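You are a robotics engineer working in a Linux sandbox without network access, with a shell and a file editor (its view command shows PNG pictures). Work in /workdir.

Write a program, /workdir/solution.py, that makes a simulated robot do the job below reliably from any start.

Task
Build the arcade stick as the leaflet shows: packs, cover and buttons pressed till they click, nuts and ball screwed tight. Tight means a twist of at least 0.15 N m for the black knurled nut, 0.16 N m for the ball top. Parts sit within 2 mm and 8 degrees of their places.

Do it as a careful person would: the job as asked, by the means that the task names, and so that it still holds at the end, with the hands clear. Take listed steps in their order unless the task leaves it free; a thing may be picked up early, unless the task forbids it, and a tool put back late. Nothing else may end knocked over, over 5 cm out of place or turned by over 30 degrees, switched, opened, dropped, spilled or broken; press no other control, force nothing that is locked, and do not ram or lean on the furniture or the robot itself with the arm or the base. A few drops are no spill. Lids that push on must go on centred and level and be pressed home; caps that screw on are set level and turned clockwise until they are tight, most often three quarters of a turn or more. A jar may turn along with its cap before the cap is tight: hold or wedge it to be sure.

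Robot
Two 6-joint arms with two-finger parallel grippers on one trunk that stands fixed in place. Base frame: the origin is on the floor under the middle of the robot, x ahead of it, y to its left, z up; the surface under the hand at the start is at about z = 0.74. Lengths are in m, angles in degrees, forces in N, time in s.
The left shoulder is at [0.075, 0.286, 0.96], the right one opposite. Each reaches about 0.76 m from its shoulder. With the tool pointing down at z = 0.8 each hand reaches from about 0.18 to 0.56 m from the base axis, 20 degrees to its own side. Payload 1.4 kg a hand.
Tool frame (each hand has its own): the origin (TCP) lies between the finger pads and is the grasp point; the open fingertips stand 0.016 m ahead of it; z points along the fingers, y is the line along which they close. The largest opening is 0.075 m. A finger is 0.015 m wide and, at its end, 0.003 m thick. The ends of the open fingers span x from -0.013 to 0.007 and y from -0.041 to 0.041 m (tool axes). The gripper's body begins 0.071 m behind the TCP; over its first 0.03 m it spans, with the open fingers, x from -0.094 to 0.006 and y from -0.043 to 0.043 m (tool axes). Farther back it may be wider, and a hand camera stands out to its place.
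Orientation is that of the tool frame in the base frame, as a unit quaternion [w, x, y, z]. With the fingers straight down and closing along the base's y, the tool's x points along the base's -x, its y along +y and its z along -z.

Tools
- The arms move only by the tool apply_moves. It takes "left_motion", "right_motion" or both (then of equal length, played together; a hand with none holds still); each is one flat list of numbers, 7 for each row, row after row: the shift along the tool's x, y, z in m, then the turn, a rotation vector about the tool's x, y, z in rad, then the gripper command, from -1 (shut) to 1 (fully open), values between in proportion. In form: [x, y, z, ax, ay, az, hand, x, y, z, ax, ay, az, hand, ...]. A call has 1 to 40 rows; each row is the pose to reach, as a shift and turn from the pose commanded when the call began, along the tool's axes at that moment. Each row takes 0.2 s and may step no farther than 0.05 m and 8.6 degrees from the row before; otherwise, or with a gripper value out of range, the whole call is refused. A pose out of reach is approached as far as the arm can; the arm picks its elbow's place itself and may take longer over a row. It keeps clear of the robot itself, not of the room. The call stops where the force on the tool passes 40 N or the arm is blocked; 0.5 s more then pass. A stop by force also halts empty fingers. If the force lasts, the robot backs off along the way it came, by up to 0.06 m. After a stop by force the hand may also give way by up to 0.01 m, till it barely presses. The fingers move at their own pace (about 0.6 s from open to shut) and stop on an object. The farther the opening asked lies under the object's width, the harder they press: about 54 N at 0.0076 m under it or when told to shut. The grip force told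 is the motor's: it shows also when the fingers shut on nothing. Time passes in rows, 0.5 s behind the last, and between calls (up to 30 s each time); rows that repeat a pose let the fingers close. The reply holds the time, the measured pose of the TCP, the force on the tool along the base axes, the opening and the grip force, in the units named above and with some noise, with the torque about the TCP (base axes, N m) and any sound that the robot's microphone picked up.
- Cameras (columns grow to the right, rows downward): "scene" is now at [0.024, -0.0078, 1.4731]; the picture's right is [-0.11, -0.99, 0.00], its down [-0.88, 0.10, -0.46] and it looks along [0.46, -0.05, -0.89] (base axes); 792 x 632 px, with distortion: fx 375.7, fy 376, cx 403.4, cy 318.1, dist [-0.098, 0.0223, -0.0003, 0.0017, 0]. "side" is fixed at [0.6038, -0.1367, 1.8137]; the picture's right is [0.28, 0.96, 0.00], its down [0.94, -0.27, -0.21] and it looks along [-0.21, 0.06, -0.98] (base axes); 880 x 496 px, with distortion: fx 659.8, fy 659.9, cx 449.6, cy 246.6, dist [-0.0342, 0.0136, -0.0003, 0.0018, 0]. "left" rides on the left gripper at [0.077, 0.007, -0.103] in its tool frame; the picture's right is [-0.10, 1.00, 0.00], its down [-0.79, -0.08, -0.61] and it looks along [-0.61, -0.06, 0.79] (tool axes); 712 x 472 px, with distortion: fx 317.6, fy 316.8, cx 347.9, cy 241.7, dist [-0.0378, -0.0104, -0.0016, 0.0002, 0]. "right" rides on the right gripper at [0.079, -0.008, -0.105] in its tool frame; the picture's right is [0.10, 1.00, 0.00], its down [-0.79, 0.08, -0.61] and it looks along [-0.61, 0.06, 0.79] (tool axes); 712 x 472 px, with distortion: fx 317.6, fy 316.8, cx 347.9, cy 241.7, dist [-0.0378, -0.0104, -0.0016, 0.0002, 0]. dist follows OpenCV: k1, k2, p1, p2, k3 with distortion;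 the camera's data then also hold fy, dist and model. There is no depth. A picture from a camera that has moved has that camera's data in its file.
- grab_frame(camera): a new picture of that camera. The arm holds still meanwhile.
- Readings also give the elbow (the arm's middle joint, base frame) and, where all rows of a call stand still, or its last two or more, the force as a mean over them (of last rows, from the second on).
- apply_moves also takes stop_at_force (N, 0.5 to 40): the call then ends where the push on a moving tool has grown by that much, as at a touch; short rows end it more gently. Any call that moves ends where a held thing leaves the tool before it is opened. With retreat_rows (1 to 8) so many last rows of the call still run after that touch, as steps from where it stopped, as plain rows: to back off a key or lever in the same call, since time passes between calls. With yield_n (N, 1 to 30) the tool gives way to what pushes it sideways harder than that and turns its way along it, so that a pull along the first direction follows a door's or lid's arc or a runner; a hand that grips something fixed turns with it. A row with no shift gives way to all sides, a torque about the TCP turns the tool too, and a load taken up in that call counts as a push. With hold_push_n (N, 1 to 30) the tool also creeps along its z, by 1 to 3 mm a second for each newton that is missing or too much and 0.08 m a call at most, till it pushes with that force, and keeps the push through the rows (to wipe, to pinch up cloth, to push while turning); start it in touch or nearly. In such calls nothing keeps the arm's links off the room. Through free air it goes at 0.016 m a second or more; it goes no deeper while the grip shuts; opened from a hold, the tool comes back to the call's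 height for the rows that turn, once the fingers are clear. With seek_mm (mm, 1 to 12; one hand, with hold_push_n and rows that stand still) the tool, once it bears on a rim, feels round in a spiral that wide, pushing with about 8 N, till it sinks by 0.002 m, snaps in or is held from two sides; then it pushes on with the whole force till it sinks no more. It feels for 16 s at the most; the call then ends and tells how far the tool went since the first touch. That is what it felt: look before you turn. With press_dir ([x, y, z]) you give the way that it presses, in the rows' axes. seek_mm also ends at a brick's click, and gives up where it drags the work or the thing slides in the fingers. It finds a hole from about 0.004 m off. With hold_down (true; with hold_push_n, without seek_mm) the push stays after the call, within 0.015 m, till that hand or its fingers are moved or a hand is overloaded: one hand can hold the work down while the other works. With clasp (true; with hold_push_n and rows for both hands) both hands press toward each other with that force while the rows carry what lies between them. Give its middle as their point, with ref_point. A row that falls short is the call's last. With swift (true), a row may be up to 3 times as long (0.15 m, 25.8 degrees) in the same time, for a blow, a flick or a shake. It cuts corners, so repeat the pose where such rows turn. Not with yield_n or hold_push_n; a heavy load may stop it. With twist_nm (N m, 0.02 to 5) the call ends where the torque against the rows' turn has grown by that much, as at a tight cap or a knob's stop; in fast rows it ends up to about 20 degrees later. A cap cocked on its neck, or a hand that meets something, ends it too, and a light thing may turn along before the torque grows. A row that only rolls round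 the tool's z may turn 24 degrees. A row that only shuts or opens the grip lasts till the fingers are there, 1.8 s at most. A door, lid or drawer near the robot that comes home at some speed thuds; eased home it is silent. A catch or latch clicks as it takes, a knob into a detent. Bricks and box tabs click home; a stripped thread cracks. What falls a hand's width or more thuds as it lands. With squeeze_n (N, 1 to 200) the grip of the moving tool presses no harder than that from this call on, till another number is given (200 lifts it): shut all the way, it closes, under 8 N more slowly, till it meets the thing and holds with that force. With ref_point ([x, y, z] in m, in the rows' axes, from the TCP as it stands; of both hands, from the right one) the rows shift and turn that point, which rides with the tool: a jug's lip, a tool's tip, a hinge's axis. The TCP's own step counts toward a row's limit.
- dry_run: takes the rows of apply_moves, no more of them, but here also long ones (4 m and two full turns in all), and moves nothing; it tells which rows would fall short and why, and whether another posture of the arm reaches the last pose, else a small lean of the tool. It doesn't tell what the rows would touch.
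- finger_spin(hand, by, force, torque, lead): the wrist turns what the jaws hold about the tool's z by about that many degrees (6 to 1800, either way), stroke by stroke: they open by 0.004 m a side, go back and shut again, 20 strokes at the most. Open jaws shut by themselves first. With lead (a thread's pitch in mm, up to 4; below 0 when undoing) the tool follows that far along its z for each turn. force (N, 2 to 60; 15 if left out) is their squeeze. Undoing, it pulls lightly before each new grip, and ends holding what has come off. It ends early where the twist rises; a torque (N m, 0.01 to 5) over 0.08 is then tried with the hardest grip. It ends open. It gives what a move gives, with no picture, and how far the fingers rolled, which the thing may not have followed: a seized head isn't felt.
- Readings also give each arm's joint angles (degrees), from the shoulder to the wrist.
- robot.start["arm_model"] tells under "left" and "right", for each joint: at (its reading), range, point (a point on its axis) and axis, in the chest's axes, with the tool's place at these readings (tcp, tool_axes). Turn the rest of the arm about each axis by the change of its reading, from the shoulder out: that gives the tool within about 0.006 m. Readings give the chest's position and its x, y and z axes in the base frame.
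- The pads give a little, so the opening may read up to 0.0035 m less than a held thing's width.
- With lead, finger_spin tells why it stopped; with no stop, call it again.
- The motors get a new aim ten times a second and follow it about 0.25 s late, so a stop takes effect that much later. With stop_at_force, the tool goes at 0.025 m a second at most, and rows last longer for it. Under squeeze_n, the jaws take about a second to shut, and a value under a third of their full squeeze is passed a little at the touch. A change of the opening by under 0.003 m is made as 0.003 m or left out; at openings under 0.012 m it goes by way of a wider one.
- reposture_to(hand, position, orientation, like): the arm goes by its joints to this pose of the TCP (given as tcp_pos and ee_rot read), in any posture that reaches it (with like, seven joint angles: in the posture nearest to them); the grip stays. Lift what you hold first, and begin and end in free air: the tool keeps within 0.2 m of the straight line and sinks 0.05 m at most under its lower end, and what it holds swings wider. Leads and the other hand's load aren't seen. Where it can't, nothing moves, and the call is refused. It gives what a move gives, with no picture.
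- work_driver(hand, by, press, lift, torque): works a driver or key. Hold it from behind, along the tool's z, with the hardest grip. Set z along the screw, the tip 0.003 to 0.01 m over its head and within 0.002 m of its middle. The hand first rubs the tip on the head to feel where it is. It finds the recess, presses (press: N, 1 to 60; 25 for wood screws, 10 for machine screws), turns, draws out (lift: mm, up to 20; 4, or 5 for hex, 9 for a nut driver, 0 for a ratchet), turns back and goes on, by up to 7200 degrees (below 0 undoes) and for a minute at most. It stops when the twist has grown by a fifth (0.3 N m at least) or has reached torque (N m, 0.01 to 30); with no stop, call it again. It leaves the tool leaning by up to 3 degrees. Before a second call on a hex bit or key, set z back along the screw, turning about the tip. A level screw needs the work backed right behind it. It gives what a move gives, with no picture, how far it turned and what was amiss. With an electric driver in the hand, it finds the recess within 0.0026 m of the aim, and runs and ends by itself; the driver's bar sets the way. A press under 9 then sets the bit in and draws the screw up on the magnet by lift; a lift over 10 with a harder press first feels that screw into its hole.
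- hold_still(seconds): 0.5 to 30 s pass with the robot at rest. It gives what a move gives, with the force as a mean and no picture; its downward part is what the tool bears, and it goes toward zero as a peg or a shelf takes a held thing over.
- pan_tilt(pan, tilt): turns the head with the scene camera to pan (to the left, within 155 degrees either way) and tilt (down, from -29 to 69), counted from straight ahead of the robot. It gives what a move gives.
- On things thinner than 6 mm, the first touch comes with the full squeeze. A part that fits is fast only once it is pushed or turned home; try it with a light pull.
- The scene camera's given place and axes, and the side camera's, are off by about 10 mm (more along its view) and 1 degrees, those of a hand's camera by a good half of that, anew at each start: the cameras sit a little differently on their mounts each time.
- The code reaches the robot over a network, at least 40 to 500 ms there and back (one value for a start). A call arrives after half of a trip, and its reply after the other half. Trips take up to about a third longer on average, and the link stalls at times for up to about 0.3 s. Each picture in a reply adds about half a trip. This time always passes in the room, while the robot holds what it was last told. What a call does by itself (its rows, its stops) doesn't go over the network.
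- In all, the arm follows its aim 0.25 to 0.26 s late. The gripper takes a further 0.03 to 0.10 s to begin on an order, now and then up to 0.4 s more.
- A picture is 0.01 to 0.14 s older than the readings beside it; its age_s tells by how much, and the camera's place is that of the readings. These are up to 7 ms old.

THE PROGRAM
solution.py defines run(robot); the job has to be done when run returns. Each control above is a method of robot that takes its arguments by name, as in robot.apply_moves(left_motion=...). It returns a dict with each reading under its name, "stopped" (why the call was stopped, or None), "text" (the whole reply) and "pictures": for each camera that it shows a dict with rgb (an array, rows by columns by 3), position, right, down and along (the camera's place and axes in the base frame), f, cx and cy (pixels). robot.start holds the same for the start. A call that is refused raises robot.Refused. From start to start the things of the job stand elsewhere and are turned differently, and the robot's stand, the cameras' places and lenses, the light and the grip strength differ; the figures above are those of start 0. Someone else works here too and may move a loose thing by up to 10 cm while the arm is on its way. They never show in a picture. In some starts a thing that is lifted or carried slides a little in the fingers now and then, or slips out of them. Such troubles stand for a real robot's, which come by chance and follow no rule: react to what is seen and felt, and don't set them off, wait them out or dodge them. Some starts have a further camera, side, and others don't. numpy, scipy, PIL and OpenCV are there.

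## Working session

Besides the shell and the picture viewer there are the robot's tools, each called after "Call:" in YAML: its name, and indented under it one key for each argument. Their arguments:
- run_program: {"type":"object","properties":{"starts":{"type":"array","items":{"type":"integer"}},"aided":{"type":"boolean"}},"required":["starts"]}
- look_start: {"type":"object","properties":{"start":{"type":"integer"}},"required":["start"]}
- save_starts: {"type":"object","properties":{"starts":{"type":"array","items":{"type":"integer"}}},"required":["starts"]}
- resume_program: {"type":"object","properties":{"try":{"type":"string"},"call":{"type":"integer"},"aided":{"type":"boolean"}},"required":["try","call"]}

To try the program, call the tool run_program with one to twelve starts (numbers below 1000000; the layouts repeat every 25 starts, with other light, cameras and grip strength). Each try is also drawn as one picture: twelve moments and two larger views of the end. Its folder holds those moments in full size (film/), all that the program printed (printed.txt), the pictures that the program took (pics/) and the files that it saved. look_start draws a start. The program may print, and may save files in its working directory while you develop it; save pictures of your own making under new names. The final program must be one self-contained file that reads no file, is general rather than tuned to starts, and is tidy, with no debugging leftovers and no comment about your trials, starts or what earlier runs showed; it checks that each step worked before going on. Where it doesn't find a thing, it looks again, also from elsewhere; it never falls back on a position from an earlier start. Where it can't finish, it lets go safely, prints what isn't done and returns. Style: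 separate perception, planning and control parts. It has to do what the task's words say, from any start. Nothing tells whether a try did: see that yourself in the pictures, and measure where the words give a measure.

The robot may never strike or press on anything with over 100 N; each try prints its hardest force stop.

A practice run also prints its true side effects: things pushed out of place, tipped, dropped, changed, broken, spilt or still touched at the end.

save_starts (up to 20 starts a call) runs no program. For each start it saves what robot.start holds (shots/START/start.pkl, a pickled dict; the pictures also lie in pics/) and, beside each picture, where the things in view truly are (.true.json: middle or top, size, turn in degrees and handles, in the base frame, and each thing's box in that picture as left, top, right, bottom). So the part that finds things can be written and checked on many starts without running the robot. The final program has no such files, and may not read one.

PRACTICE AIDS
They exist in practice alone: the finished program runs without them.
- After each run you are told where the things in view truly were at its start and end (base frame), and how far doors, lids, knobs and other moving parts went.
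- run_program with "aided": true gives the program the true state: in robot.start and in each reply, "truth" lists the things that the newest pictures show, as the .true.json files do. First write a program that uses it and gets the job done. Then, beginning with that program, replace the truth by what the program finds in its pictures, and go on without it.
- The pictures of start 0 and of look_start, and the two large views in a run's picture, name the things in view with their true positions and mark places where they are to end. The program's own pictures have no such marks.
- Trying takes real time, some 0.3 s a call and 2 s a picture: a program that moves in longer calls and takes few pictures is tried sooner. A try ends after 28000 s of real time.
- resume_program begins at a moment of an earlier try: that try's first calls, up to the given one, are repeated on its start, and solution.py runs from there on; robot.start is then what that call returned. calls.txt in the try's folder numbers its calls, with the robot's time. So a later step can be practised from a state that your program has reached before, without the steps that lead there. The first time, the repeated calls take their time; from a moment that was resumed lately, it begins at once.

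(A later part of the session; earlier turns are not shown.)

```bash
cd /workdir && cat dev/e7.py dev/lib.py dev/t_plan.py dev/p2.sh
```

```text
RNG=np.random.default_rng(START)
def force(h): return h.arm.reply[h.name+'_wrist_force']
def tool_for(h,frame): return frame@inverse(h.in_hand)
def m_swing(h,entry,depth):
    lined=h.joints_at(tool_for(h,entry)); hover=h.swung(lined,place_of(h.in_hand),entry[2,3]+3.5*MM)
    h.follow([hover]+settling(hover)); say('  hover',h.miss(h.arm.joints,h.in_hand,entry)/PU)
    low=h.swung(h.arm.joints,place_of(h.in_hand),entry[2,3]-depth)[1]+FRICTION[1]
    h.follow([np.r_[h.arm.aim[0],a,h.arm.aim[2:]] for a in np.linspace(h.arm.joints[1]+.5,low,5)])
def down_path(h,entry,top,depth,n): return h.joints_at(tool_for(h,moved(entry,np.linspace(top,-depth,n)[:,None]*Z)))
def m_shake(h,entry,depth,amp=1.6,n=16):
    q=down_path(h,entry,4*MM,depth,n); h.follow([q[0],*shaken(np.vstack([q[:1]]*4+[q]),amp,amp),q[-1]+FRICTION*np.sign(q[-1]-q[0])*.5])
def m_circle(h,entry,depth,amp=1.6,n=20):
    q=down_path(h,entry,3*MM,depth,n); q=np.vstack([q[:1]]*4+[q]); k=np.arange(len(q))[:,None]
    sw=np.cos(k*np.array([2*np.pi/3,np.pi,np.pi,np.pi,2*np.pi/3,np.pi]))*np.array([1,-1,1,1,-1,1])*amp*FRICTION
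    h.follow([q[0],*(q-SAG+sw),q[-1]+FRICTION*np.sign(q[-1]-q[0])*.5])
def m_seek(h,entry,depth):
    h.glide(tool_for(h,moved(entry,3*MM*Z)),settle=True); h.glide(tool_for(h,moved(entry,-1*MM*Z)))
    d=swing(inverse(h.tool),-Z)
    h.arm.play([h.arm.aim]*3,hold_push_n=8,seek_mm=4,press_dir=d.tolist()); h.arm.aim_known=False; say('  seek',[l for l in h.arm.reply['text'].split('\n') if 'ft_torque' in l and h.name in l],force(h))
def m_tilt(h,entry,depth,kind,sides=None):
    sx,sy=RNG.choice([-1,1],2) if sides is None else sides; half=np.abs(kind.shape.corners).max(0); corner=np.array([sx*half[0],sy*half[1],kind.shape.corners[:,2].min()])
    def at(tilt,off,z): return moved(entry@about(corner,turn(Y,sx*tilt*half[1]/half[0])@turn(X,-sy*tilt)),swing(entry,np.array([-sx,-sy,0.])*off)+z*Z)
    push=swing(entry,np.array([sx,sy,0.]))
    h.glide(tool_for(h,at(9,2.5*MM,4*MM)),settle=True)
    q=h.joints_at(tool_for(h,np.array([at(9,2.5*MM,z*MM) for z in (1,-2,-4.5)]+[at(9,0,-4*MM),at(9,0,-4*MM),at(9,0,-4*MM),at(7,0,-4.5*MM),at(4,0,-5*MM),at(2,0,-5.5*MM),at(0,0,-6*MM),at(0,0,-6*MM)])))
    q=h.arm.lead(q); lat=[0,0,0,1.5,3,3.5,3.5,3,2.5,1.5,0]; dn=[0,0,0,.5,1,1,2,3,4,4,2]
    h.follow([h.arm.bearing(a,push*l-Z*d) for a,l,d in zip(q,lat,dn)])
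def pull_out(h,entry):
    if not h.arm.aim_known:
        a=h.arm; a.play([a.aim]); say('  after seek',offset_of(h.tool@h.in_hand,entry)/PU,force(h)); a.play([h.planner.raised(a.aim,z) for z in (.02,.04,.06,.075)]); a.find_aim(a.joints); h.go(tool_for(h,moved(entry,.015*Z)))
    else: h.glide(tool_for(h,moved(entry,.013*Z)),6*MM)
def trials(b,h,st,seat,methods,n,depth=6*MM):
    entry=moved(seat,st.entry*Z)
    for k in range(n):
        name=methods[k%len(methods)]; t0=NOW[0]
        {'swing':lambda:m_swing(h,entry,depth),'shake':lambda:m_shake(h,entry,depth),'shake2':lambda:m_shake(h,entry,depth,2.3),'circle':lambda:m_circle(h,entry,depth),'circle2':lambda:m_circle(h,entry,depth,2.3),
         'seek':lambda:m_seek(h,entry,depth),'tilt':lambda:m_tilt(h,entry,depth,st.kind)}[name]()
        e=offset_of(h.tool@h.in_hand,entry)/PU; t=NOW[0]-t0; f=force(h); h.look(); tr=[x for x in LOG[-3:] if x['tag']=='truth'][-1]['truth']
        tr=min([x for x in tr if kind_of(x['name']) is st.kind] or [dict(centre=[0,0,0],tilt=-1)],key=lambda x:-x['centre'][2])
        say('TRIAL',st.kind.name.split()[-1],name,'%.1fs'%t,'read',e[:3],'cam',offset_of(h.tool@h.in_hand,entry)[:3]/MM,'true z %.0f tilt %d'%((tr['centre'][2]-entry[2,3])/MM,tr['tilt']),f)
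        if k>=n-4 and (tr['centre'][2]-entry[2,3])<-3*MM and h.arm.aim_known or k==n-1: return
        pull_out(h,entry); b.check_held(h,1.5)
def bring(b,st):
    ps=[p for p in b.world.parts if p.kind is st.kind and p.state=='loose']; p=min(ps,key=lambda p:-p.frame[1,3]); say('=====',st.kind.name)
    h,tool=b.fetch(p,st); seat=moved(tool@h.in_hand,-st.let_go*Z); h.go(tool_for(h,moved(seat,(st.entry+.016)*Z))); b.check_held(h,1); return h,p,seat
def finish(b,h,p,st,seat):
    if not h.arm.aim_known: h.arm.play([h.planner.raised(h.arm.aim,.02)])
    else: h.glide(tool_for(h,moved(seat,(st.let_go-2*MM)*Z)))
    say('lowered',offset_of(h.tool@h.in_hand,seat)/PU)
    b.let_go(h,'mounted'); p.frame=seat; h.rise(HOVER+st.entry/2); h.look(); tell(st)
    if st.finish=='press': b.press(p,place_of(seat)+(st.kind.shape.corners[:,2].max()+1.5*MM)*Z); tell(st)
def tell(st):
    tr=[x for x in LOG if x['tag']=='truth'][-1]['truth']; say('  truth',[(t['centre'],t['yaw'],t['tilt']) for t in tr if kind_of(t['name']) is st.kind and t['centre'][2]>.785])
def mount_lever(b):
    st=LEAFLET_STEPS[3]; h,p,seat=bring(b,st); h.glide(tool_for(h,moved(seat,.030*Z)),settle=True); h.glide(tool_for(h,moved(seat,.016*Z)))
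    m_shake(h,moved(seat,.012*Z),7*MM); say('lever',offset_of(h.tool@h.in_hand,seat)/PU); finish(b,h,p,st,seat)
def screw(b,h,p,st,seat,squeeze,swift,tips):
    a=h.arm; axis=place_of(seat); entry=moved(seat,st.entry*Z)
    m_shake(h,entry,7*MM); say('on thread',offset_of(h.tool@h.in_hand,seat)/PU,force(h)); h.look(); tell(st)
    def turned(tool,ang): return about(axis,turn(Z,ang))@tool
    def span(tool,sign):
        ang=sign*np.arange(5,230,5.); ok=np.isfinite(h.planner.reach_costs(turned(tool,ang)))&(room_for(turned(tool,ang),hand_spheres(h.width+.012),b.world.obstacles(h.name,p))[0]>-.002); return ang[np.argmin(np.r_[ok,False])-1]-5*sign if ok[0] else 0
    tool=tool_for(h,moved(seat,(st.entry-5*MM)*Z)); end=span(tool,-1); q=a.lead(h.joints_at(turned(tool,np.linspace(0,end,int(-end/8)+2)[1:])))
    h.follow([a.bearing(x,-3*Z) for x in q]); say('first stroke',end,offset_of(h.tool@h.in_hand,seat)/PU); total=-end
    yaw=np.arctan2(*axis_of(turned(tool,end),0)[1::-1])/DEG+180; tool=tool_pose(np.r_[axis[:2],CASE_TOP+tips+FINGERTIP],yaw)@shift(.001)
    back=span(tool,1); step=18 if swift else 8; ang=np.linspace(0,back,int(back/step)+2); Q=h.joints_at(turned(tool,ang)); Qb=h.joints_at(turned(tool,np.linspace(0,back,int(back/18)+2))); wide=h.width+.016; h.part=None
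    def regrip(sq):
        a.play([a.aim],wide); a.play(a.lead(Qb),swift=True); e=offset_of(h.tool,turned(tool,back))/PU; a.play([a.aim],0,squeeze_n=sq); return e
    for k in range(22):
        t0=NOW[0]; e=regrip(squeeze); w=a.opening; ok=a.play(a.lead(Q[::-1][1:]),swift=swift,twist_nm=0.12)
        done=back-np.interp(-a.joints[5]*np.sign(Q[0,5]-Q[-1,5]),-Q[:,5]*np.sign(Q[0,5]-Q[-1,5]),ang); total+=done
        say('stroke',k,'%.1fs'%(NOW[0]-t0),'turned %.0f total %.0f'%(done,total),'grip err',e[:3],w,'end',offset_of(h.tool,tool)[:3]/MM,a.reply[h.name+'_ft_torque'],force(h))
        if k%3==0 or not ok: h.look(); tell(st)
        if not ok:
            a.play([a.aim],wide); h.rise(.03); a.find_aim(a.joints); h.go(moved(tool,.03*Z),wide); h.glide(tool)
            STOPS.append(k)
            if len(STOPS)>1 and STOPS[-2]==k-1: break
    for sq,tq in ((squeeze,None),(200,.2),(200,.35),(200,.5),(200,None)):
        regrip(sq); j0=a.joints.copy(); rows=a.lead(h.joints_at(turned(tool,back-np.linspace(0,30,11)[1:])))
        ok=a.play([*rows,rows[-1],rows[-1]],**({'twist_nm':tq} if tq else {})); say('tighten',sq,tq,'dq',a.joints-j0,'lag',a.joints-rows[-1],a.reply[h.name+'_ft_torque'],force(h),a.reply[h.name+'_grasp_force']); h.look(); tell(st)
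        a.play([a.aim],wide); Qb=Qb[-2:]
        if not ok: h.rise(.03); a.find_aim(a.joints); h.go(moved(turned(tool,back-20),.03*Z),wide); h.glide(turned(tool,back-20))
    h.rise(.04); h.look(); tell(st)
STOPS=[]
def main(robot):
    s=START%25; task=START//25; b=Builder(robot); b.find_case(); seed(b.world,s); del b.hands['right'],b.planners['right']; b.calibrate('left'); S=LEAFLET_STEPS
    if task in (1,2,3,4,5,6):
        st=S[{1:0,2:1,3:1,4:0,5:2,6:2}[task]]; h,p,seat=bring(b,st)
        trials(b,h,st,seat,{1:['swing','shake','tilt'],2:['circle','shake2','tilt','circle2'],3:['seek','tilt','shake'],4:['circle2','seek','circle','shake2'],5:['shake','circle','swing'],6:['circle2','shake2','seek','shake']}[task],16,4*MM if st is S[2] else 6*MM); finish(b,h,p,st,seat)
    else:
        mount_lever(b)
        if task in (7,8): st=S[4+task-7]; h,p,seat=bring(b,st); screw(b,h,p,st,seat,{7:10,8:18}[task],True,.008)
        if task in (9,10): st=S[8]; h,p,seat=bring(b,st); screw(b,h,p,st,seat,{9:8,10:15}[task],True,.044)
        if task in (11,12):
            st=S[6]; h,p,seat=bring(b,st); m_shake(h,moved(seat,st.entry*Z),6*MM,n=10)
            if task==12: m_shake(h,moved(seat,.031*Z),5*MM); say('sleeve',offset_of(h.tool@h.in_hand,seat)/PU)
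            b.let_go(h,'mounted'); p.frame=seat; h.rise(.03); h.look(); tell(st)
            st=S[7]; h,p,seat=bring(b,st); trials(b,h,st,seat,['shake','circle','swing','circle2'],12,5*MM); finish(b,h,p,st,seat)
import glob,pickle,time,sys,json
for f in sorted(glob.glob('/workdir/src/[a-h]_*.py')): exec(compile(open(f).read(),f,'exec'))
NOTES=[]
def note(tag,**kw): NOTES.append(dict(tag=tag,**kw))
PU=np.array([MM]*3+[DEG]*3); LOUD=[0]
def say(*a):
    if LOUD[0]: print(*a)
np.set_printoptions(precision=2,suppress=True,linewidth=190)
def quaternion_pose(place,w): return pose(Rotation.from_quat(np.roll(w,-1)).as_matrix(),place)
def overlay(pic,items,centre=None,half=60,sc=4,free=None):
    c=pic.project(place_of(items[0][1]) if centre is None else centre); x0,y0=np.round(c).astype(int)-half
    im=(255*(pic.rgb/255.)**.7).astype(np.uint8)
    if free is not None: im=np.where(free[...,None]>0,im,im//2+np.uint8([0,0,60]))
    im=cv2.warpAffine(im[...,::-1].copy(),np.array([[sc,0,-x0*sc],[0,sc,-y0*sc]],float),(int(2*half*sc),)*2,flags=cv2.INTER_CUBIC)
    for sh,fr in items:
        e,_,px,ac=pic.edge_lines(sh,fr)
        for u,k in zip(px,e['sort']): cv2.circle(im,tuple(np.round((u-[x0,y0])*sc).astype(int).tolist()),1,(255,0,255) if k==MARK else (255,255,0),-1)
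    return im
def montage(ims,cols,out='v/a.png',labels=None):
    h=max(i.shape[0] for i in ims); w=max(i.shape[1] for i in ims); M=np.zeros(((len(ims)+cols-1)//cols*h,cols*w,3),np.uint8)
    for k,im in enumerate(ims):
        if labels: im=cv2.putText(im.copy(),str(labels[k]),(3,14),0,0.45,(0,255,255),1)
        M[k//cols*h:k//cols*h+im.shape[0],k%cols*w:k%cols*w+im.shape[1]]=im
    cv2.imwrite(out,M)
class Run:
    def __init__(s,d):
        s.d=d if '/' in d else glob.glob('/workdir/runs/'+d+'*')[0]; s.L=pickle.load(open(s.d+'/log.pkl','rb'))
        s.files=sorted(f for f in glob.glob(s.d+'/pics/*.png') if not f.split('/')[-1].startswith('000'))
        s.looks=[l for l in s.L if l['tag']=='look']; hf=[f for f in s.files if 'scene' not in f and 'side' not in f]
        for l,f in zip(s.looks,hf): l['file']=f
        s.by={l['call']:l for l in s.looks}; s.scenes=[f for f in s.files if 'scene' in f]
    def raw(s,f):
        j=json.load(open(f[:-4]+'.json')); j['rgb']=cv2.imread(f)[...,::-1]; return Picture(j)
    def pic(s,call):
        l=s.by[min(s.by,key=lambda c:abs(c-call))]; p=s.raw(l['file']); p.camera=l['camera']; p.tool=l['tool']; p.call=p.number=l['call']; p.hand=l['hand']
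        p.free=p.without([carry(p.tool,x) for x in hand_hulls(l['opening'])],3); return p
    def fit(s,call): return [l for l in s.L if l['tag']=='fit' and l['call']==call][-1]
KINDS={k.name:k for k in (BATTERY,ENCODER,COVER,LEVER,NUT,SLEEVE,WASHER,BALL,*BUTTONS.values())}
TR=pickle.load(open('/workdir/dev/truth.pkl','rb'))
NAMES={'lever':LEVER,'sleeve':SLEEVE,'washer':WASHER,'battery':BATTERY,'encoder':ENCODER,'cover':COVER,'nut':NUT,'ball':BALL,**{c+' button':k for c,k in BUTTONS.items()}}
def kind_of(n): return [k for s,k in NAMES.items() if s in n][0]
DATA=sorted(glob.glob('/workdir/runs/01[12]_start*'))
def dataset(d):
    r=Run(d); r.s=int(d.split('start')[-1])%25; r.W=W=World(); W.set_case([l for l in r.L if l['tag']=='case'][0]['case']); T=TR[r.s]
    w=[t for t in T if 'washer' in t['name']][0]['centre']; M=W.case@inverse(shift(w[0]+.066,w[1]-.255,CASE_TOP))
    r.truth=[(kind_of(t['name']),carry(M,np.array(t['centre'])),t) for t in T]
    r.scene=p=r.raw(r.scenes[0]); g=search_case(p,p.free,W.case,.04,[0]); f=fit_pose(CASE_FACE,[(p,p.free)],g,belief(15,1),reaches=(3,2,2)); p.camera=W.case@inverse(f.frame)@p.camera
    return r
exec(open('dev/lib.py').read()); exec(open('src/i_planning.py').read())
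IDS=sum([pickle.load(open('dev/id%d.pkl'%i,'rb')) for i in (0,1)],[])
def truth_world(s,rng):
    T=TR[s]; w=[t for t in T if 'washer' in t['name']][0]['centre']; W=World(); W.set_case(shift(w[0]+.065,w[1]-.255,CASE_TOP))
    for t in T:
        k=kind_of(t['name']); yaw=t['yaw']+{BATTERY:180,ENCODER:180,LEVER:90}.get(k,0); fr=turn(Z,yaw); c=np.array(t['centre'])
        if t['tilt']>70 or k is BALL: fr=turn(Z,rng.uniform(0,360))@turn(Y,t['tilt'])
        elif t['tilt']>3:
            l=W.on_bench(c); d=np.r_[l[:2]-MAT_AREA[0],MAT_AREA[1]-l[:2]]; out=np.array([-X,-Y,X,Y])[d.argmin()]; fr=turn(np.cross(Z,out),t['tilt'])@fr
        for o in IDS:
            if o['s']==s and o['centre']==t['centre'] and o['ok'] and o['kind']==k.name and not (k is BALL and t['tilt']<50): fr=W.case@o['frame']; c=place_of(fr)
        W.parts.append(Part(k,pose(fr[:3,:3],c)))
    return W
if __name__=='__main__':
  for s in (list(range(25)) if len(sys.argv)<4 else list(map(int,sys.argv[3:])))[int(sys.argv[1])::int(sys.argv[2])]:
    rng=np.random.default_rng(s); W=truth_world(s,rng); PL={h:Planner(W,Calibration(h,shift(.078,0,-.104))) for h in SIDES}; t0=time.time(); out=[]
    for p in PL.values(): p.calibration.terms[6:]=0; p.calibration.terms[18]=rng.normal()*.012
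    for st in LEAFLET_STEPS:
        ps=[p for p in W.parts if p.kind is st.kind and p.state=='loose']
        if not ps: W.parts.append(Part(st.kind,W.case@st.seat,'mounted')); continue
        p=ps[0]; txt=st.kind.name.split()[-1 if st.kind in (NUT,SLEEVE,WASHER,COVER) else 0][:3]+':'; plain=True
        if min(pl.viewpoint(place_of(p.frame),PARKED,.17,28,but=p).cost for pl in PL.values())>6: txt+='BADVIEW '; plain=False
        for n in range(6):
            R=Route(W,PL,p,st); g=R.grasp()
            if g is not None and (g.skew or g.opening-g.width<.009): txt+='tight%d '%g.skew; plain=False; p.frame=about(place_of(p.frame),turn(Z,g.skew))@p.frame
            if g is None: txt+='NOGRASP(seat %s)'%[round(float(c.min()),1) for c in R.seat_costs.values()]; break
            G=inverse(p.frame)@g.tool; d=seat=R.to_seat(g.hand,G,g.width)
            if seat.cost>REGRASP_COST: d=min(seat,R.to_station(g.hand,G,g.width),key=cost_of)
            if not np.isfinite(d.cost): txt+='NODEST'; plain=False; break
            a,b=angle_between(axis_of(g.tool),-Z),angle_between(axis_of(d.tool),-Z); txt+=f"{g.hand[0].upper()}{a:.0f}>{b:.0f} "; plain&=n==0 and max(a,b)<25
            p.frame=d.tool@inverse(G)
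            if d is seat:
                if st.kind is COVER: txt+='off%.0f tilt%.0f '%(G[0,3]/MM,angle_between(axis_of(p.frame),Z)); plain=False
                break
            p.frame=moved(p.frame,-1.5*MM*Z)
        if st.kind is BALL and g is not None:
            c=PL[g.hand].showing_pose(inverse(G),PARKED,hand_spheres(.035)); o=[h for h in SIDES if h!=g.hand][0]; W.raised_hands[g.hand]=c.tool; p.state='held'; fr=c.tool@inverse(G)
            v=PL[o].viewpoint(place_of(fr),PARKED,.2,20,-axis_of(fr)); W.raised_hands.clear(); txt+='show z%.2f %.0f '%(c.tool[2,3],angle_between(place_of(v.tool@shift(.078,0,-.104))-place_of(fr),-axis_of(fr))); plain=False
        p.frame=W.case@st.seat; p.state='mounted'
        if isinstance(st.fastening,Thread):
            c=min((pl.best_stroke(p,st.fastening) for pl in PL.values()),key=cost_of); txt+='['+c.hand[0]+('%d@%.0f]'%((len(c.tool)-1)*5,angle_between(axis_of(c.tool[0]),-Z)) if c.tool is not None else 'NONE]'); plain&=c.tool is not None and len(c.tool)>40
        if isinstance(st.fastening,Snap) and not st.fastening.while_held:
            c=min((pl.pressing_pose(p,PARKED) for pl in PL.values()),key=cost_of); a=angle_between(axis_of(c.tool),-Z); txt+='p%.0f'%a+('' if np.isfinite(c.cost) else 'NONE'); plain&=a<25 and np.isfinite(c.cost)
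        if not plain and (len(sys.argv)>3 or 'NO' in txt or 'tight' in txt or 'BAD' in txt or txt.count('>')>2): out.append(txt)
    print(s,'%.0fs'%(time.time()-t0),' '.join(out),flush=True)
export OMP_NUM_THREADS=1 OPENBLAS_NUM_THREADS=1; s=$1; shift; (python3 $s 0 2 "$@" > /tmp/o0 2>&1 & python3 $s 1 2 "$@" > /tmp/o1 2>&1; wait); sort -s -n -k1,1 /tmp/o0 /tmp/o1
```

```bash
cd /workdir && sed -i "s/if g is None: txt+='NOGRASP(seat %s)'%\[round(float(c.min()),1) for c in R.seat_costs.values()\]; break/if g is None: txt+='NOGRASP(seat %s)'%[round(float(c.min()),1) for c in R.seat_costs.values()]; plain=False; break/" dev/t_plan.py && time bash dev/p2.sh dev/t_plan.py 7 8 9 10 14 23; cat dev/t_why.py; cat dev/e8.py dev/e9.py
```

```text
7 4s bat:L38>38  enc:L45>45  cov:L30>31 off-27 tilt10 p38 nut:R38>38 [l110@30] sle:L30>30  bal:L23>23 show z0.87 14 [l145@30] whi:R40>45 p30 ora:R30>30 p30 whi:R30>30 p30
8 6s bat:NOGRASP(seat [inf, inf]) enc:L15>15 R38>38  cov:L30>33 off49 tilt15 p38 lev:L30>30  nut:L38>38 [l50@30] nut:L15>15 [l150@23] bal:L30>30 show z0.87 24 [l115@38] whi:R30>30 p30 ora:R30>30 p30 whi:R30>30 p30 red:R38>38 p7 yel:R30>30 p7
9 11s cov:L0>0 off-1 tilt0 p0 nut:NOGRASP(seat [])[l230@8] bal:L45>45 L45>45 show z0.90 11 [l235@0]
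10 9s enc:L0>0 L15>15  cov:L15>15 off-24 tilt0 p0 nut:NOGRASP(seat [])[l230@8] bal:L0>0 show z0.87 12 [l235@0] red:R16>5 R48>37 p0
14 10s bat:NOGRASP(seat [inf, inf]) enc:L7>7 R38>38  cov:L30>33 off-27 tilt15 p38 nut:L38>38 [l60@30] nut:R15>15 [l150@23] bal:L30>30 show z0.87 16 [l120@38] whi:R30>30 p30 ora:R30>30 p30 whi:R30>30 p30 blu:R44>18 R48>37 p15
23 4s bat:L38>38  cov:L0>0 off1 tilt0 p0 nut:NOGRASP(seat [])[l230@8] sle:L36>52  bal:L7>7 show z0.87 15 [l235@0]
__name__='x'; exec(open('dev/t_plan.py').read())
for s,k in ((9,NUT),(10,NUT),(11,NUT),(23,NUT),(14,BUTTONS['blue']),(11,BALL),(21,SLEEVE)):
    rng=np.random.default_rng(s); W=truth_world(s,rng); PL={h:Planner(W,Calibration(h,shift(.078,0,-.104))) for h in SIDES}
    for p in PL.values(): p.calibration.terms[6:]=0
    for p in [p for p in W.parts if p.kind is k]:
        near=sorted(((round(norm(place_of(q.frame)-place_of(p.frame))/MM),q.kind.name) for q in W.parts if q is not p))[:2]
        print(s,k.name,place_of(p.frame)/MM,'axis',axis_of(p.frame),'bench',W.on_bench(place_of(p.frame))/MM,near)
        tools=((p.frame@k.spins)[:,None]@k.grasps).reshape(-1,4,4); tools=tools[axis_of(tools)[:,2]<-.45]
        for h,pl in PL.items():
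            q=pl.calibration.joints(tools,False); a=np.isfinite(strain(q))&np.isfinite(strain(pl.calibration.joints(moved(tools,HOVER*Z),False))); b=np.isfinite(pl.reach_costs(tools))&np.isfinite(pl.reach_costs(moved(tools,HOVER*Z)))
            room=room_for(tools,hand_spheres(k.widths[0]+.01),W.obstacles(h,p))[0]
            if b.any(): t=tools[b][room[b].argmax()]; sp=hand_spheres(k.widths[0]+.01); print('      ',[( [n for n,v in list(globals().items()) if v is o.shape] or 'part',(room_for(t[None],sp,[o])[0][0]/MM).round(1)) for o in W.obstacles(h,p) if room_for(t[None],sp,[o])[0][0]<.004],'lean %.0f'%angle_between(axis_of(t),-Z))
            print('   ',h,len(tools),'reach',a.sum(),'trunk',b.sum(),'room',(room>0).sum(),'both',((room>0)&b).sum(),'best room',(room[b].max()/MM).round(1) if b.any() else None,'trunk room',(pl.trunk_room(q[a&(room>0)]).max()/MM).round(1) if (a&(room>0)).any() else None)
def main(robot):
    s=START%25; b=Builder(robot); b.find_case(); seed(b.world,s); note('case',case=b.world.case); T=pickle.load(open('/workdir/dev/truth.pkl','rb'))[s]
    for name in ('left','right'):
        b.calibrate(name); h=b.hands[name]; todo=[]
        for p,t in zip(b.world.parts,T):
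            if (p.frame[1,3]>0)!=(name=='left'): continue
            n=2 if t['tilt']>3 or p.kind is BALL else int(p.kind in (SLEEVE,LEVER,COVER,ENCODER) and s%2==0 or p.kind in (NUT,WASHER,BATTERY) and s%2==1)
            if n: todo.append((p,n))
        if name=='right': todo+=[(Part(NUT,b.world.case@shift(x,-.33,-.04)),1) for x in (-.1,.07)]
        for p,n in todo:
            eyes=[]
            for k in range(n):
                tool=h.planner.viewpoint(place_of(p.frame),h.arm.joints,but=p,avoid=eyes,steepest=90 if k==0 else 55)
                if tool is None: say('no view',p.kind.name); continue
                h.go(tool,FULL_OPENING); pic=h.look(); eyes.append(pic.eye); note('target',kind=p.kind.name,frame=p.frame,number=pic.number)
def main(robot):
    b=Builder(robot); name='left' if START%2 else 'right'; h=b.use(name); a=h.arm; sg=SIDES[name]; rng=np.random.default_rng(START); n=0
    h.go_by_joints(solve_joints(name,tool_pose([.36,.15*sg,.9],0)))
    while n<330:
        if START<4: T=tool_pose([rng.uniform(.19,.29),sg*rng.uniform(-.15,.5),rng.uniform(.755,.9)],rng.uniform(0,360),rng.uniform(-40,55))@turn(X,rng.uniform(-25,25))
        else: T=tool_pose([rng.uniform(.2,.75),sg*rng.uniform(-.25,.6),rng.uniform(.755,.9)],rng.uniform(0,360),rng.uniform(-60,70))@turn(X,rng.uniform(-35,35))
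        q=solve_joints(name,T)
        if not np.isfinite(q).all() or (q<JOINT_LIMITS[:,0]).any() or (q>JOINT_LIMITS[:,1]).any(): continue
        room=room_for(T[None],hand_spheres(.05),[Obstacle(CHEST,np.eye(4),.025)])[0][0]
        if START<4 and not -.04<room<.0199: continue
        if START>=4 and np.isfinite(strain(q)) and strain(q)<.6: continue
        qs=np.linspace(a.aim,q,5)[1:]; st=untwist(inverse(chain(name,a.aim)[0])@chain(name,qs)[0])
        try: r=robot.r.dry_run(**{name+'_motion':np.c_[st,np.full(4,.33)].ravel().tolist()})
        except Exception as e: r=dict(text=str(e))
        LOG.append(dict(tag='dry',hand=name,q=q,text=r['text'])); n+=1
real	0m24.867s
user	0m43.125s
sys	0m0.917s
```

View /workdir/start0/pics/000_scene.png

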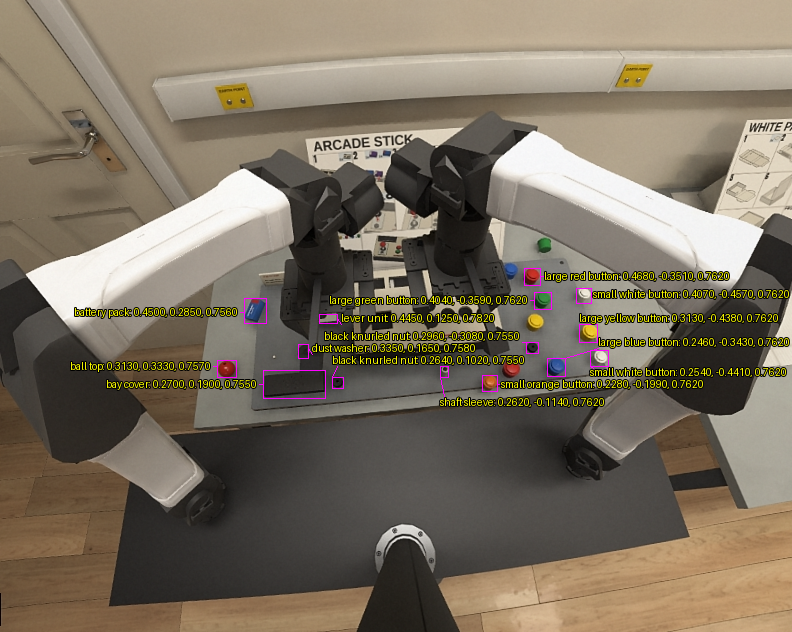

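```bash
cd /workdir && ls runs; for d in runs/010_*; do echo == $d; grep -h "TRIAL" $d/say.txt | grep -E "shake " | cut -c1-150 | head -7; done
```

```text
003_start0
004_start0
005_start0
005_start20
005_start4
005_start9
006_start0
007_start0
008_start0
008_start3
009_start1
010_start101
010_start126
010_start151
010_start176
010_start201
010_start226
010_start251
010_start26
010_start276
010_start301
010_start51
010_start76
011_start325
011_start327
011_start328
011_start329
011_start330
011_start331
011_start332
011_start333
011_start334
011_start335
011_start336
011_start337
012_start338
012_start339
012_start340
012_start341
012_start342
012_start343
012_start344
012_start345
012_start346
012_start347
012_start348
012_start349
013_start1
013_start2
013_start3
013_start5
013_start6
== runs/010_start101
== runs/010_start126
30 52s TRIAL cover shake 6.0s read [ 0.62 -2.5  -4.74] cam [ 1.44 -1.78 -4.72] true z -4 tilt 1 [-0.3, -0.1, -0.3]
43 77s TRIAL cover shake 6.1s read [ 2.15 -0.53 -2.97] cam [ 2.82 -0.24 -2.59] true z -2 tilt 1 [0.2, -0.3, 0.7]
56 103s TRIAL cover shake 6.0s read [ 0.84 -0.49 -3.92] cam [ 0.82  0.45 -3.58] true z -3 tilt 0 [-0.2, 0.1, -0.6]
69 128s TRIAL cover shake 6.0s read [ 1.32 -0.61 -3.74] cam [ 1.95  0.09 -3.29] true z -2 tilt 0 [0.9, 0.7, 0.1]
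82 153s TRIAL cover shake 5.9s read [ 0.5   0.03 -3.85] cam [ 0.32  0.82 -3.64] true z -3 tilt 0 [0.8, 0.4, 0.7]
== runs/010_start151
47 84s TRIAL cover shake 5.2s read [ 2.11 -1.39 -5.88] cam [ 2.44 -0.56 -5.91] true z -6 tilt 0 [3.4, -1.2, 4.1]
68 132s TRIAL cover shake 5.3s read [-0.06 -1.15 -4.76] cam [ 0.27  0.32 -5.1 ] true z -5 tilt 0 [1.2, -0.7, -0.4]
89 180s TRIAL cover shake 5.4s read [-1.2  -0.47 -6.47] cam [-0.11  0.86 -6.75] true z -6 tilt 0 [-3.5, 2.1, -0.8]
== runs/010_start176
== runs/010_start201
== runs/010_start226
== runs/010_start251
== runs/010_start26
48 72s TRIAL pack shake 5.2s read [-0.46 -1.92 -2.27] cam [-0.13 -0.62 -1.61] true z -1 tilt 0 [-1.7, 0.4, 0.2]
62 92s TRIAL pack shake 5.1s read [ 0.15 -0.71 -2.39] cam [-0.06 -0.53 -2.  ] true z -1 tilt 0 [2.2, 0.7, 2.9]
76 112s TRIAL pack shake 5.1s read [ 0.39 -1.47 -2.48] cam [ 0.   -0.54 -2.24] true z -2 tilt 0 [1.9, -0.2, 2.4]
90 132s TRIAL pack shake 5.1s read [-0.63 -2.55 -2.2 ] cam [-0.03 -0.55 -1.92] true z -1 tilt 0 [3.3, -0.7, 2.3]
104 152s TRIAL pack shake 5.0s read [-0.   -0.68 -2.24] cam [ 0.02 -0.51 -1.83] true z -1 tilt 0 [0.6, 0.7, 1.1]
== runs/010_start276
61 89s TRIAL washer shake 5.1s read [ 0.65 -1.78 -6.  ] cam [ 1.08 -1.55 -6.07] true z -6 tilt 2 [1.0, 0.3, 0.4]
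78 117s TRIAL washer shake 5.2s read [ 0.66 -0.46 -4.78] cam [ 1.03 -0.84 -4.55] true z -5 tilt 2 [1.5, -0.4, 1.8]
95 145s TRIAL washer shake 5.2s read [ 0.34 -0.39 -4.54] cam [ 0.66 -1.23 -4.14] true z -4 tilt 2 [0.7, 0.4, 0.1]
== runs/010_start301
62 97s TRIAL washer shake 5.3s read [ 0.52 -2.21 -6.39] cam [ 1.09 -1.82 -6.55] true z -6 tilt 2 [0.5, -0.3, 0.3]
79 126s TRIAL washer shake 5.3s read [ 0.79 -0.95 -6.62] cam [ 0.14 -1.   -6.26] true z -6 tilt 2 [1.3, -0.3, 0.0]
96 155s TRIAL washer shake 5.2s read [ 1.39 -0.77 -4.51] cam [ 1.85 -0.33 -4.03] true z -4 tilt 1 [-1.3, -0.2, 0.1]
== runs/010_start51
== runs/010_start76
44 84s TRIAL encoder shake 6.0s read [ 0.14 -2.13 -1.4 ] cam [ 0.03 -0.2  -1.38] true z -1 tilt 0 [2.4, -1.4, 1.3]
62 121s TRIAL encoder shake 6.0s read [ 0.97 -0.91 -2.  ] cam [ 0.15 -0.1  -1.57] true z -2 tilt 1 [1.9, -0.7, 1.4]
80 168s TRIAL encoder shake 6.0s read [ 0.28 -1.1  -1.54] cam [ 0.22  0.07 -0.71] true z -1 tilt 1 [1.3, -0.5, 1.7]
98 206s TRIAL encoder shake 6.2s read [ 0.03 -0.75 -2.71] cam [ 0.2   0.11 -2.04] true z -2 tilt 0 [-0.6, 0.4, 3.0]
```

```bash
cd /workdir && for s in 176 251; do echo == $s; cut -c1-230 runs/010_start$s/say.txt | tail -n 62 | grep -v "truth \[\]" | head -64; done
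```

```text
== 176
18 24s ===== lever unit
20 27s observe lever unit support 0.87 199 [ 0.27 -2.66  0.68  0.07  0.04 -0.31]
22 29s observe lever unit support 0.52 416 [-0.04  2.71  0.02 -0.39 -0.16  0.24]
23 33s at grasp [ 2.16 -0.89  0.78  0.07 -0.45 -0.15]
24 34s gripped 0.008 51.1 0.009000000000000001
26 36s held lever unit support 0.75 124 [ 0.55  0.06 -0.48 -0.06  0.45 -0.12]
28 39s held lever unit support 0.68 124 [-0.07 -0.05  0.29  0.1  -0.25 -0.08]
31 49s lever [-1.09 -1.27  2.76  0.09  0.03 -0.01]
32 50s lowered [ 0.55 -0.24  0.33 -0.07 -0.18  0.22]
35 54s   truth [([0.373, 0.201, 0.806], -90.0, 0)]
35 54s ===== nut
37 57s observe nut support 0.82 48 [-0.53 -0.12  0.02  0.01 -0.    0.  ]
39 59s observe nut support 0.49 116 [ 1.19  0.05 -0.13 -0.11  0.04  4.24]
40 63s at grasp [ 0.31  0.17  0.36  0.06 -0.2  -0.06]
41 64s gripped 0.0207 51.2 0.022
43 65s held nut support 0.35 42 [-0.7   0.09  0.58 -0.   -0.62 -0.  ]
45 70s held nut support 0.57 41 [-0.03 -0.2   0.09 -0.13 -0.18 -0.  ]
46 75s on thread [ 1.12 -0.91  4.8   0.1  -0.36 -0.41] [2.2, 0.1, 3.7]
47 75s   truth [([0.415, 0.202, 0.813], -4.0, 0)]
48 79s first stroke -130.0 [  -0.45    0.31    4.1    -0.07   -0.06 -129.75]
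52 92s stroke 0 12.1s turned 220 total 350 grip err [ 0.93 -0.66  1.4 ] 0.0209 end [0.85 1.21 0.38] [-0.03, 0.08, 0.07] [2.4, -0.9, 0.2]
53 92s   truth [([0.415, 0.202, 0.812], 5.0, 0)]
57 104s stroke 1 12.5s turned 220 total 570 grip err [ 0.7  -1.41  0.46] 0.0209 end [-0.5  -0.86 -0.48] [-0.08, -0.07, 0.07] [-0.5, 1.1, 1.4]
61 115s stroke 2 10.7s turned 220 total 789 grip err [-0.16 -1.67  0.17] 0.0214 end [0.51 0.66 0.1 ] [-0.02, -0.08, 0.07] [1.1, -0.4, 0.1]
65 126s stroke 3 11.5s turned 220 total 1009 grip err [ 0.6  -1.59  0.43] 0.0212 end [ 0.05 -0.6  -0.13] [-0.09, -0.06, 0.07] [2.5, -1.0, -0.3]
66 126s   truth [([0.415, 0.202, 0.811], 73.0, 0)]
70 139s stroke 4 12.6s turned 220 total 1229 grip err [ 0.74 -0.43  0.93] 0.0209 end [0.71 0.97 0.06] [0.06, 0.17, 0.04] [4.0, -0.2, 0.2]
74 150s stroke 5 11.6s turned 220 total 1449 grip err [ 0.72 -0.04  0.47] 0.0214 end [0.42 0.97 0.4 ] [0.03, 0.1, 0.07] [4.5, -0.4, -0.1]
78 162s stroke 6 11.1s turned 220 total 1669 grip err [ 0.93 -0.23  0.91] 0.0214 end [1.01 1.36 0.71] [-0.04, 0.0, 0.04] [2.1, -0.1, -0.6]
79 162s   truth [([0.415, 0.202, 0.809], 143.0, 0)]
83 174s stroke 7 12.0s turned 220 total 1888 grip err [0.66 0.15 1.09] 0.0214 end [0.04 0.2  0.52] [-0.04, 0.02, 0.06] [0.4, -0.7, 2.4]
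87 185s stroke 8 11.3s turned 220 total 2108 grip err [ 0.89 -0.51  0.72] 0.0207 end [-0.34 -0.65 -0.04] [-0.12, -0.04, 0.03] [2.0, -0.6, -0.2]
91 194s    >> apply_moves stopped in row 6 (left hand): the torque grew by the amount asked; the commanded pose is now the measured one 
91 194s stroke 9 9.2s turned 84 total 2192 grip err [0.59 0.38 0.22] 0.0212 end [-1.14 -1.49 -0.45] [0.05, 0.03, -0.04] [1.4, 0.8, 0.4]
92 194s   truth [([0.415, 0.202, 0.808], -14.0, 0)]
101 215s stroke 10 12.0s turned 220 total 2412 grip err [-0.37 -0.63  0.7 ] 0.0212 end [-1.95 -1.17  0.32] [0.01, 0.05, 0.05] [1.5, -1.7, 0.5]
105 223s    >> apply_moves stopped in row 2 (left hand): the torque grew by the amount asked; the commanded pose is now the measured one 
105 223s stroke 11 7.8s turned 4 total 2416 grip err [ 1.27 -0.79  0.61] 0.0207 end [-1.27 -2.72 -0.45] [0.06, 0.0, -0.08] [2.0, -1.1, 0.7]
106 223s   truth [([0.415, 0.202, 0.808], -23.0, 0)]
115 240s    >> apply_moves stopped in row 3 (left hand): the torque grew by the amount asked; the commanded pose is now the measured one 
115 240s stroke 12 7.7s turned 11 total 2427 grip err [ 0.31 -0.05  1.19] 0.0209 end [-1.14 -1.8  -0.08] [0.04, 0.06, -0.06] [1.8, -0.5, 1.3]
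116 240s   truth [([0.415, 0.202, 0.808], -23.0, 0)]
125 260s tighten 10 None dq [  0.6    4.54  -7.01   2.96   0.22 -29.38] lag [-0.38 -0.48  0.37 -0.24 -0.42  0.56] [-0.03, -0.02, 0.06] [-2.4, 0.8, -0.4] 9.1
126 260s   truth [([0.415, 0.202, 0.808], -23.0, 0)]
131 266s    >> apply_moves stopped in row 3 (left hand): the torque grew by the amount asked; the commanded pose is now the measured one 
131 266s tighten 200 0.2 dq [ 0.21  1.07 -1.53  1.28  0.02 -2.79] lag [-0.92 -4.13  6.19 -2.34 -0.49 26.56] [-0.04, -0.28, -0.05] [0.1, 0.0, 0.9] 50.9
132 266s   truth [([0.415, 0.202, 0.808], -25.0, 0)]
141 281s    >> apply_moves stopped in row 8 (left hand): the torque grew by the amount asked; the commanded pose is now the measured one 
141 281s tighten 200 0.35 dq [  0.4    3.36  -5.2    2.49   0.12 -19.74] lag [-0.66 -1.74  2.19 -0.63 -0.39  9.94] [-0.26, -0.34, 0.0] [0.4, 0.1, 0.7] 50.9
142 281s   truth [([0.415, 0.202, 0.808], -39.0, 0)]
151 296s tighten 200 0.5 dq [  0.71   4.68  -7.15   3.36   0.12 -27.64] lag [-0.41 -0.59  0.51 -0.14 -0.14  1.92] [-0.19, -0.2, 0.27] [-2.2, -0.4, -0.5] 50.7
152 296s   truth [([0.415, 0.202, 0.808], -47.0, 0)]
157 304s tighten 200 None dq [  0.61   4.68  -7.25   3.46   0.16 -27.87] lag [-0.37 -0.39  0.31 -0.   -0.17  1.73] [0.05, 0.01, 0.14] [-2.8, 1.3, -1.1] 51.2
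158 304s   truth [([0.415, 0.202, 0.808], -57.0, 0)]
161 307s   truth [([0.415, 0.202, 0.808], -57.0, 0)]
== 251
18 23s ===== lever unit
20 25s observe lever unit support 0.82 208 [0.64 0.63 0.47 0.28 0.18 0.06]
22 28s observe lever unit support 0.62 422 [-0.08 -0.09 -0.05  0.19 -0.12  0.03]
23 32s at grasp [-0.06 -0.69 -0.1   0.09  0.04 -0.18]
24 33s gripped 0.0081 51.3 0.009000000000000001
26 34s held lever unit support 0.71 110 [ 0.15 -0.03 -0.6  -0.04 -0.1   0.05]
28 37s held lever unit support 0.60 110 [ 0.05 -0.03  0.19 -0.01  0.01  0.07]
31 47s lever [-0.62 -1.46  1.75 -0.01  0.3   0.11]
32 48s lowered [ 0.4  -0.43  0.41  0.02  0.07  0.15]
35 50s   truth [([0.373, 0.202, 0.806], -90.0, 0)]
35 50s ===== ball top
37 54s observe ball top support 0.79 32 [-0.03  1.23 -1.39  0.02 -0.03  0.01]
39 56s observe ball top support 0.52 76 [ 0.84  0.78  0.12 -0.04  0.05 -8.9 ]
40 59s at grasp [ 0.15  0.27  0.22 -0.07 -0.23  0.25]
41 61s gripped 0.0326 51.1 0.035
43 62s held ball top support 0.71 26 [-0.2   0.17  0.39 -0.   -0.07 -0.  ]
45 68s held ball top support 0.51 26 [-0.06 -0.08 -0.34 -0.01  0.04 -0.  ]
46 73s on thread [-0.45 -1.64  8.22 -0.04 -0.   -0.6 ] [1.3, -0.6, 5.7]
47 73s   truth [([0.373, 0.202, 0.856], 143.0, 0)]
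48 76s first stroke -55.0 [ -0.67   1.41   8.13   0.27   0.03 -54.7 ]
52 86s stroke 0 10.6s turned 220 total 275 grip err [ 0.48 -1.18  1.71] 0.0337 end [0.76 2.21 1.43] [0.0, 0.1, 0.06] [3.5, -0.8, 0.6]
53 86s   truth [([0.372, 0.202, 0.856], -131.0, 1)]
57 98s stroke 1 11.8s turned 220 total 495 grip err [ 0.66 -1.56  0.59] 0.0337 end [-0.61  0.71  0.32] [0.04, 0.11, -0.01] [0.7, -0.5, -0.8]
61 109s stroke 2 11.4s turned 220 total 715 grip err [-0.53 -1.26  0.98] 0.033 end [0.02 1.11 0.65] [-0.05, 0.03, 0.09] [0.1, -0.2, 0.1]
65 121s stroke 3 11.4s turned 220 total 934 grip err [ 1.06 -0.9   1.23] 0.0337 end [0.23 1.49 0.75] [-0.02, 0.07, 0.06] [2.1, 0.3, 0.9]
66 121s   truth [([0.373, 0.202, 0.854], -71.0, 0)]
70 132s stroke 4 11.6s turned 220 total 1154 grip err [ 0.66 -1.58  0.39] 0.0337 end [-0.35 -0.48  0.31] [-0.01, 0.1, 0.09] [0.2, 0.1, -0.1]
74 143s stroke 5 10.6s turned 220 total 1374 grip err [ 0.79 -1.61  0.42] 0.033 end [ 0.54  0.68 -0.14] [0.02, 0.18, 0.1] [2.2, -1.6, 1.3]
78 153s stroke 6 10.2s turned 220 total 1594 grip err [ 0.69 -0.74  0.58] 0.0337 end [-0.07 -0.    0.57] [-0.04, -0.01, 0.07] [0.1, 0.0, -1.8]
79 153s   truth [([0.373, 0.202, 0.852], -10.0, 1)]
83 164s stroke 7 11.2s turned 220 total 1814 grip err [ 0.54 -1.95  0.68] 0.0337 end [0.53 1.5  0.24] [-0.02, 0.1, 0.08] [2.4, -0.2, 0.1]
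87 175s stroke 8 10.6s turned 220 total 2034 grip err [ 0.92 -1.47  0.49] 0.033 end [0.55 1.2  0.55] [0.02, 0.06, 0.05] [3.1, -1.5, -0.1]
91 184s    >> apply_moves stopped in row 8 (left hand): the torque grew by the amount asked; the commanded pose is now the measured one 
91 184s stroke 9 9.6s turned 115 total 2148 grip err [ 1.25 -1.57  1.14] 0.0334 end [-4.39  0.13  0.66] [0.04, 0.06, -0.16] [-1.8, 1.1, 1.1]
92 184s   truth [([0.373, 0.202, 0.85], 157.0, 0)]
101 199s    >> apply_moves stopped in row 2 (left hand): the torque grew by the amount asked; the commanded pose is now the measured one 
101 199s stroke 10 7.4s turned 6 total 2155 grip err [ 0.48 -0.49 -0.12] 0.033 end [-1.02 -2.91 -0.67] [0.0, 0.08, -0.16] [1.4, 0.0, 0.4]
102 199s   truth [([0.373, 0.202, 0.85], 151.0, 0)]
111 217s tighten 15 None dq [  0.44   4.99  -6.73   2.68   0.18 -27.3 ] lag [-0.69 -0.56  0.35 -0.2   0.09  2.56] [0.03, 0.04, 0.35] [0.4, 0.4, 1.9] 14.3
112 217s   truth [([0.373, 0.202, 0.85], 142.0, 0)]
117 223s    >> apply_moves stopped in row 3 (left hand): the torque grew by the amount asked; the commanded pose is now the measured one 
117 223s tighten 200 0.2 dq [ 0.21  0.68 -0.91  0.89 -0.    0.48] lag [-0.98 -5.16  6.27 -1.77 -0.06 30.13] [0.01, -0.08, 0.05] [0.7, -0.4, 1.8] 50.7
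118 223s   truth [([0.374, 0.202, 0.85], 143.0, 1)]
127 234s    >> apply_moves stopped in row 3 (left hand): the torque grew by the amount asked; the commanded pose is now the measured one 
127 234s tighten 200 0.35 dq [-0.08  0.66 -0.82  0.8  -0.3  -0.09] lag [-1.03 -5.11  6.35 -2.13 -0.19 29.77] [0.07, -0.12, 0.06] [1.0, 0.5, 0.9] 50.6
128 234s   truth [([0.374, 0.202, 0.85], 143.0, 0)]
137 245s    >> apply_moves stopped in row 3 (left hand): the torque grew by the amount asked; the commanded pose is now the measured one 
137 245s tighten 200 0.5 dq [-0.15  0.7  -1.05  1.15 -0.4   0.16] lag [-1.18 -5.04  6.05 -1.63 -0.39 30.08] [0.09, -0.14, 0.04] [2.7, 0.0, 1.2] 50.9
138 245s   truth [([0.374, 0.202, 0.85], 144.0, 1)]
147 258s tighten 200 None dq [  0.04   4.86  -6.44   3.24  -0.22 -22.01] lag [-1.01 -0.99  0.85  0.23 -0.53  7.77] [-0.06, -0.05, 1.31] [-3.1, 0.4, -0.3] 48.4
148 258s   truth [([0.374, 0.202, 0.851], 142.0, 1)]
151 260s   truth [([0.373, 0.202, 0.85], 142.0, 0)]
```

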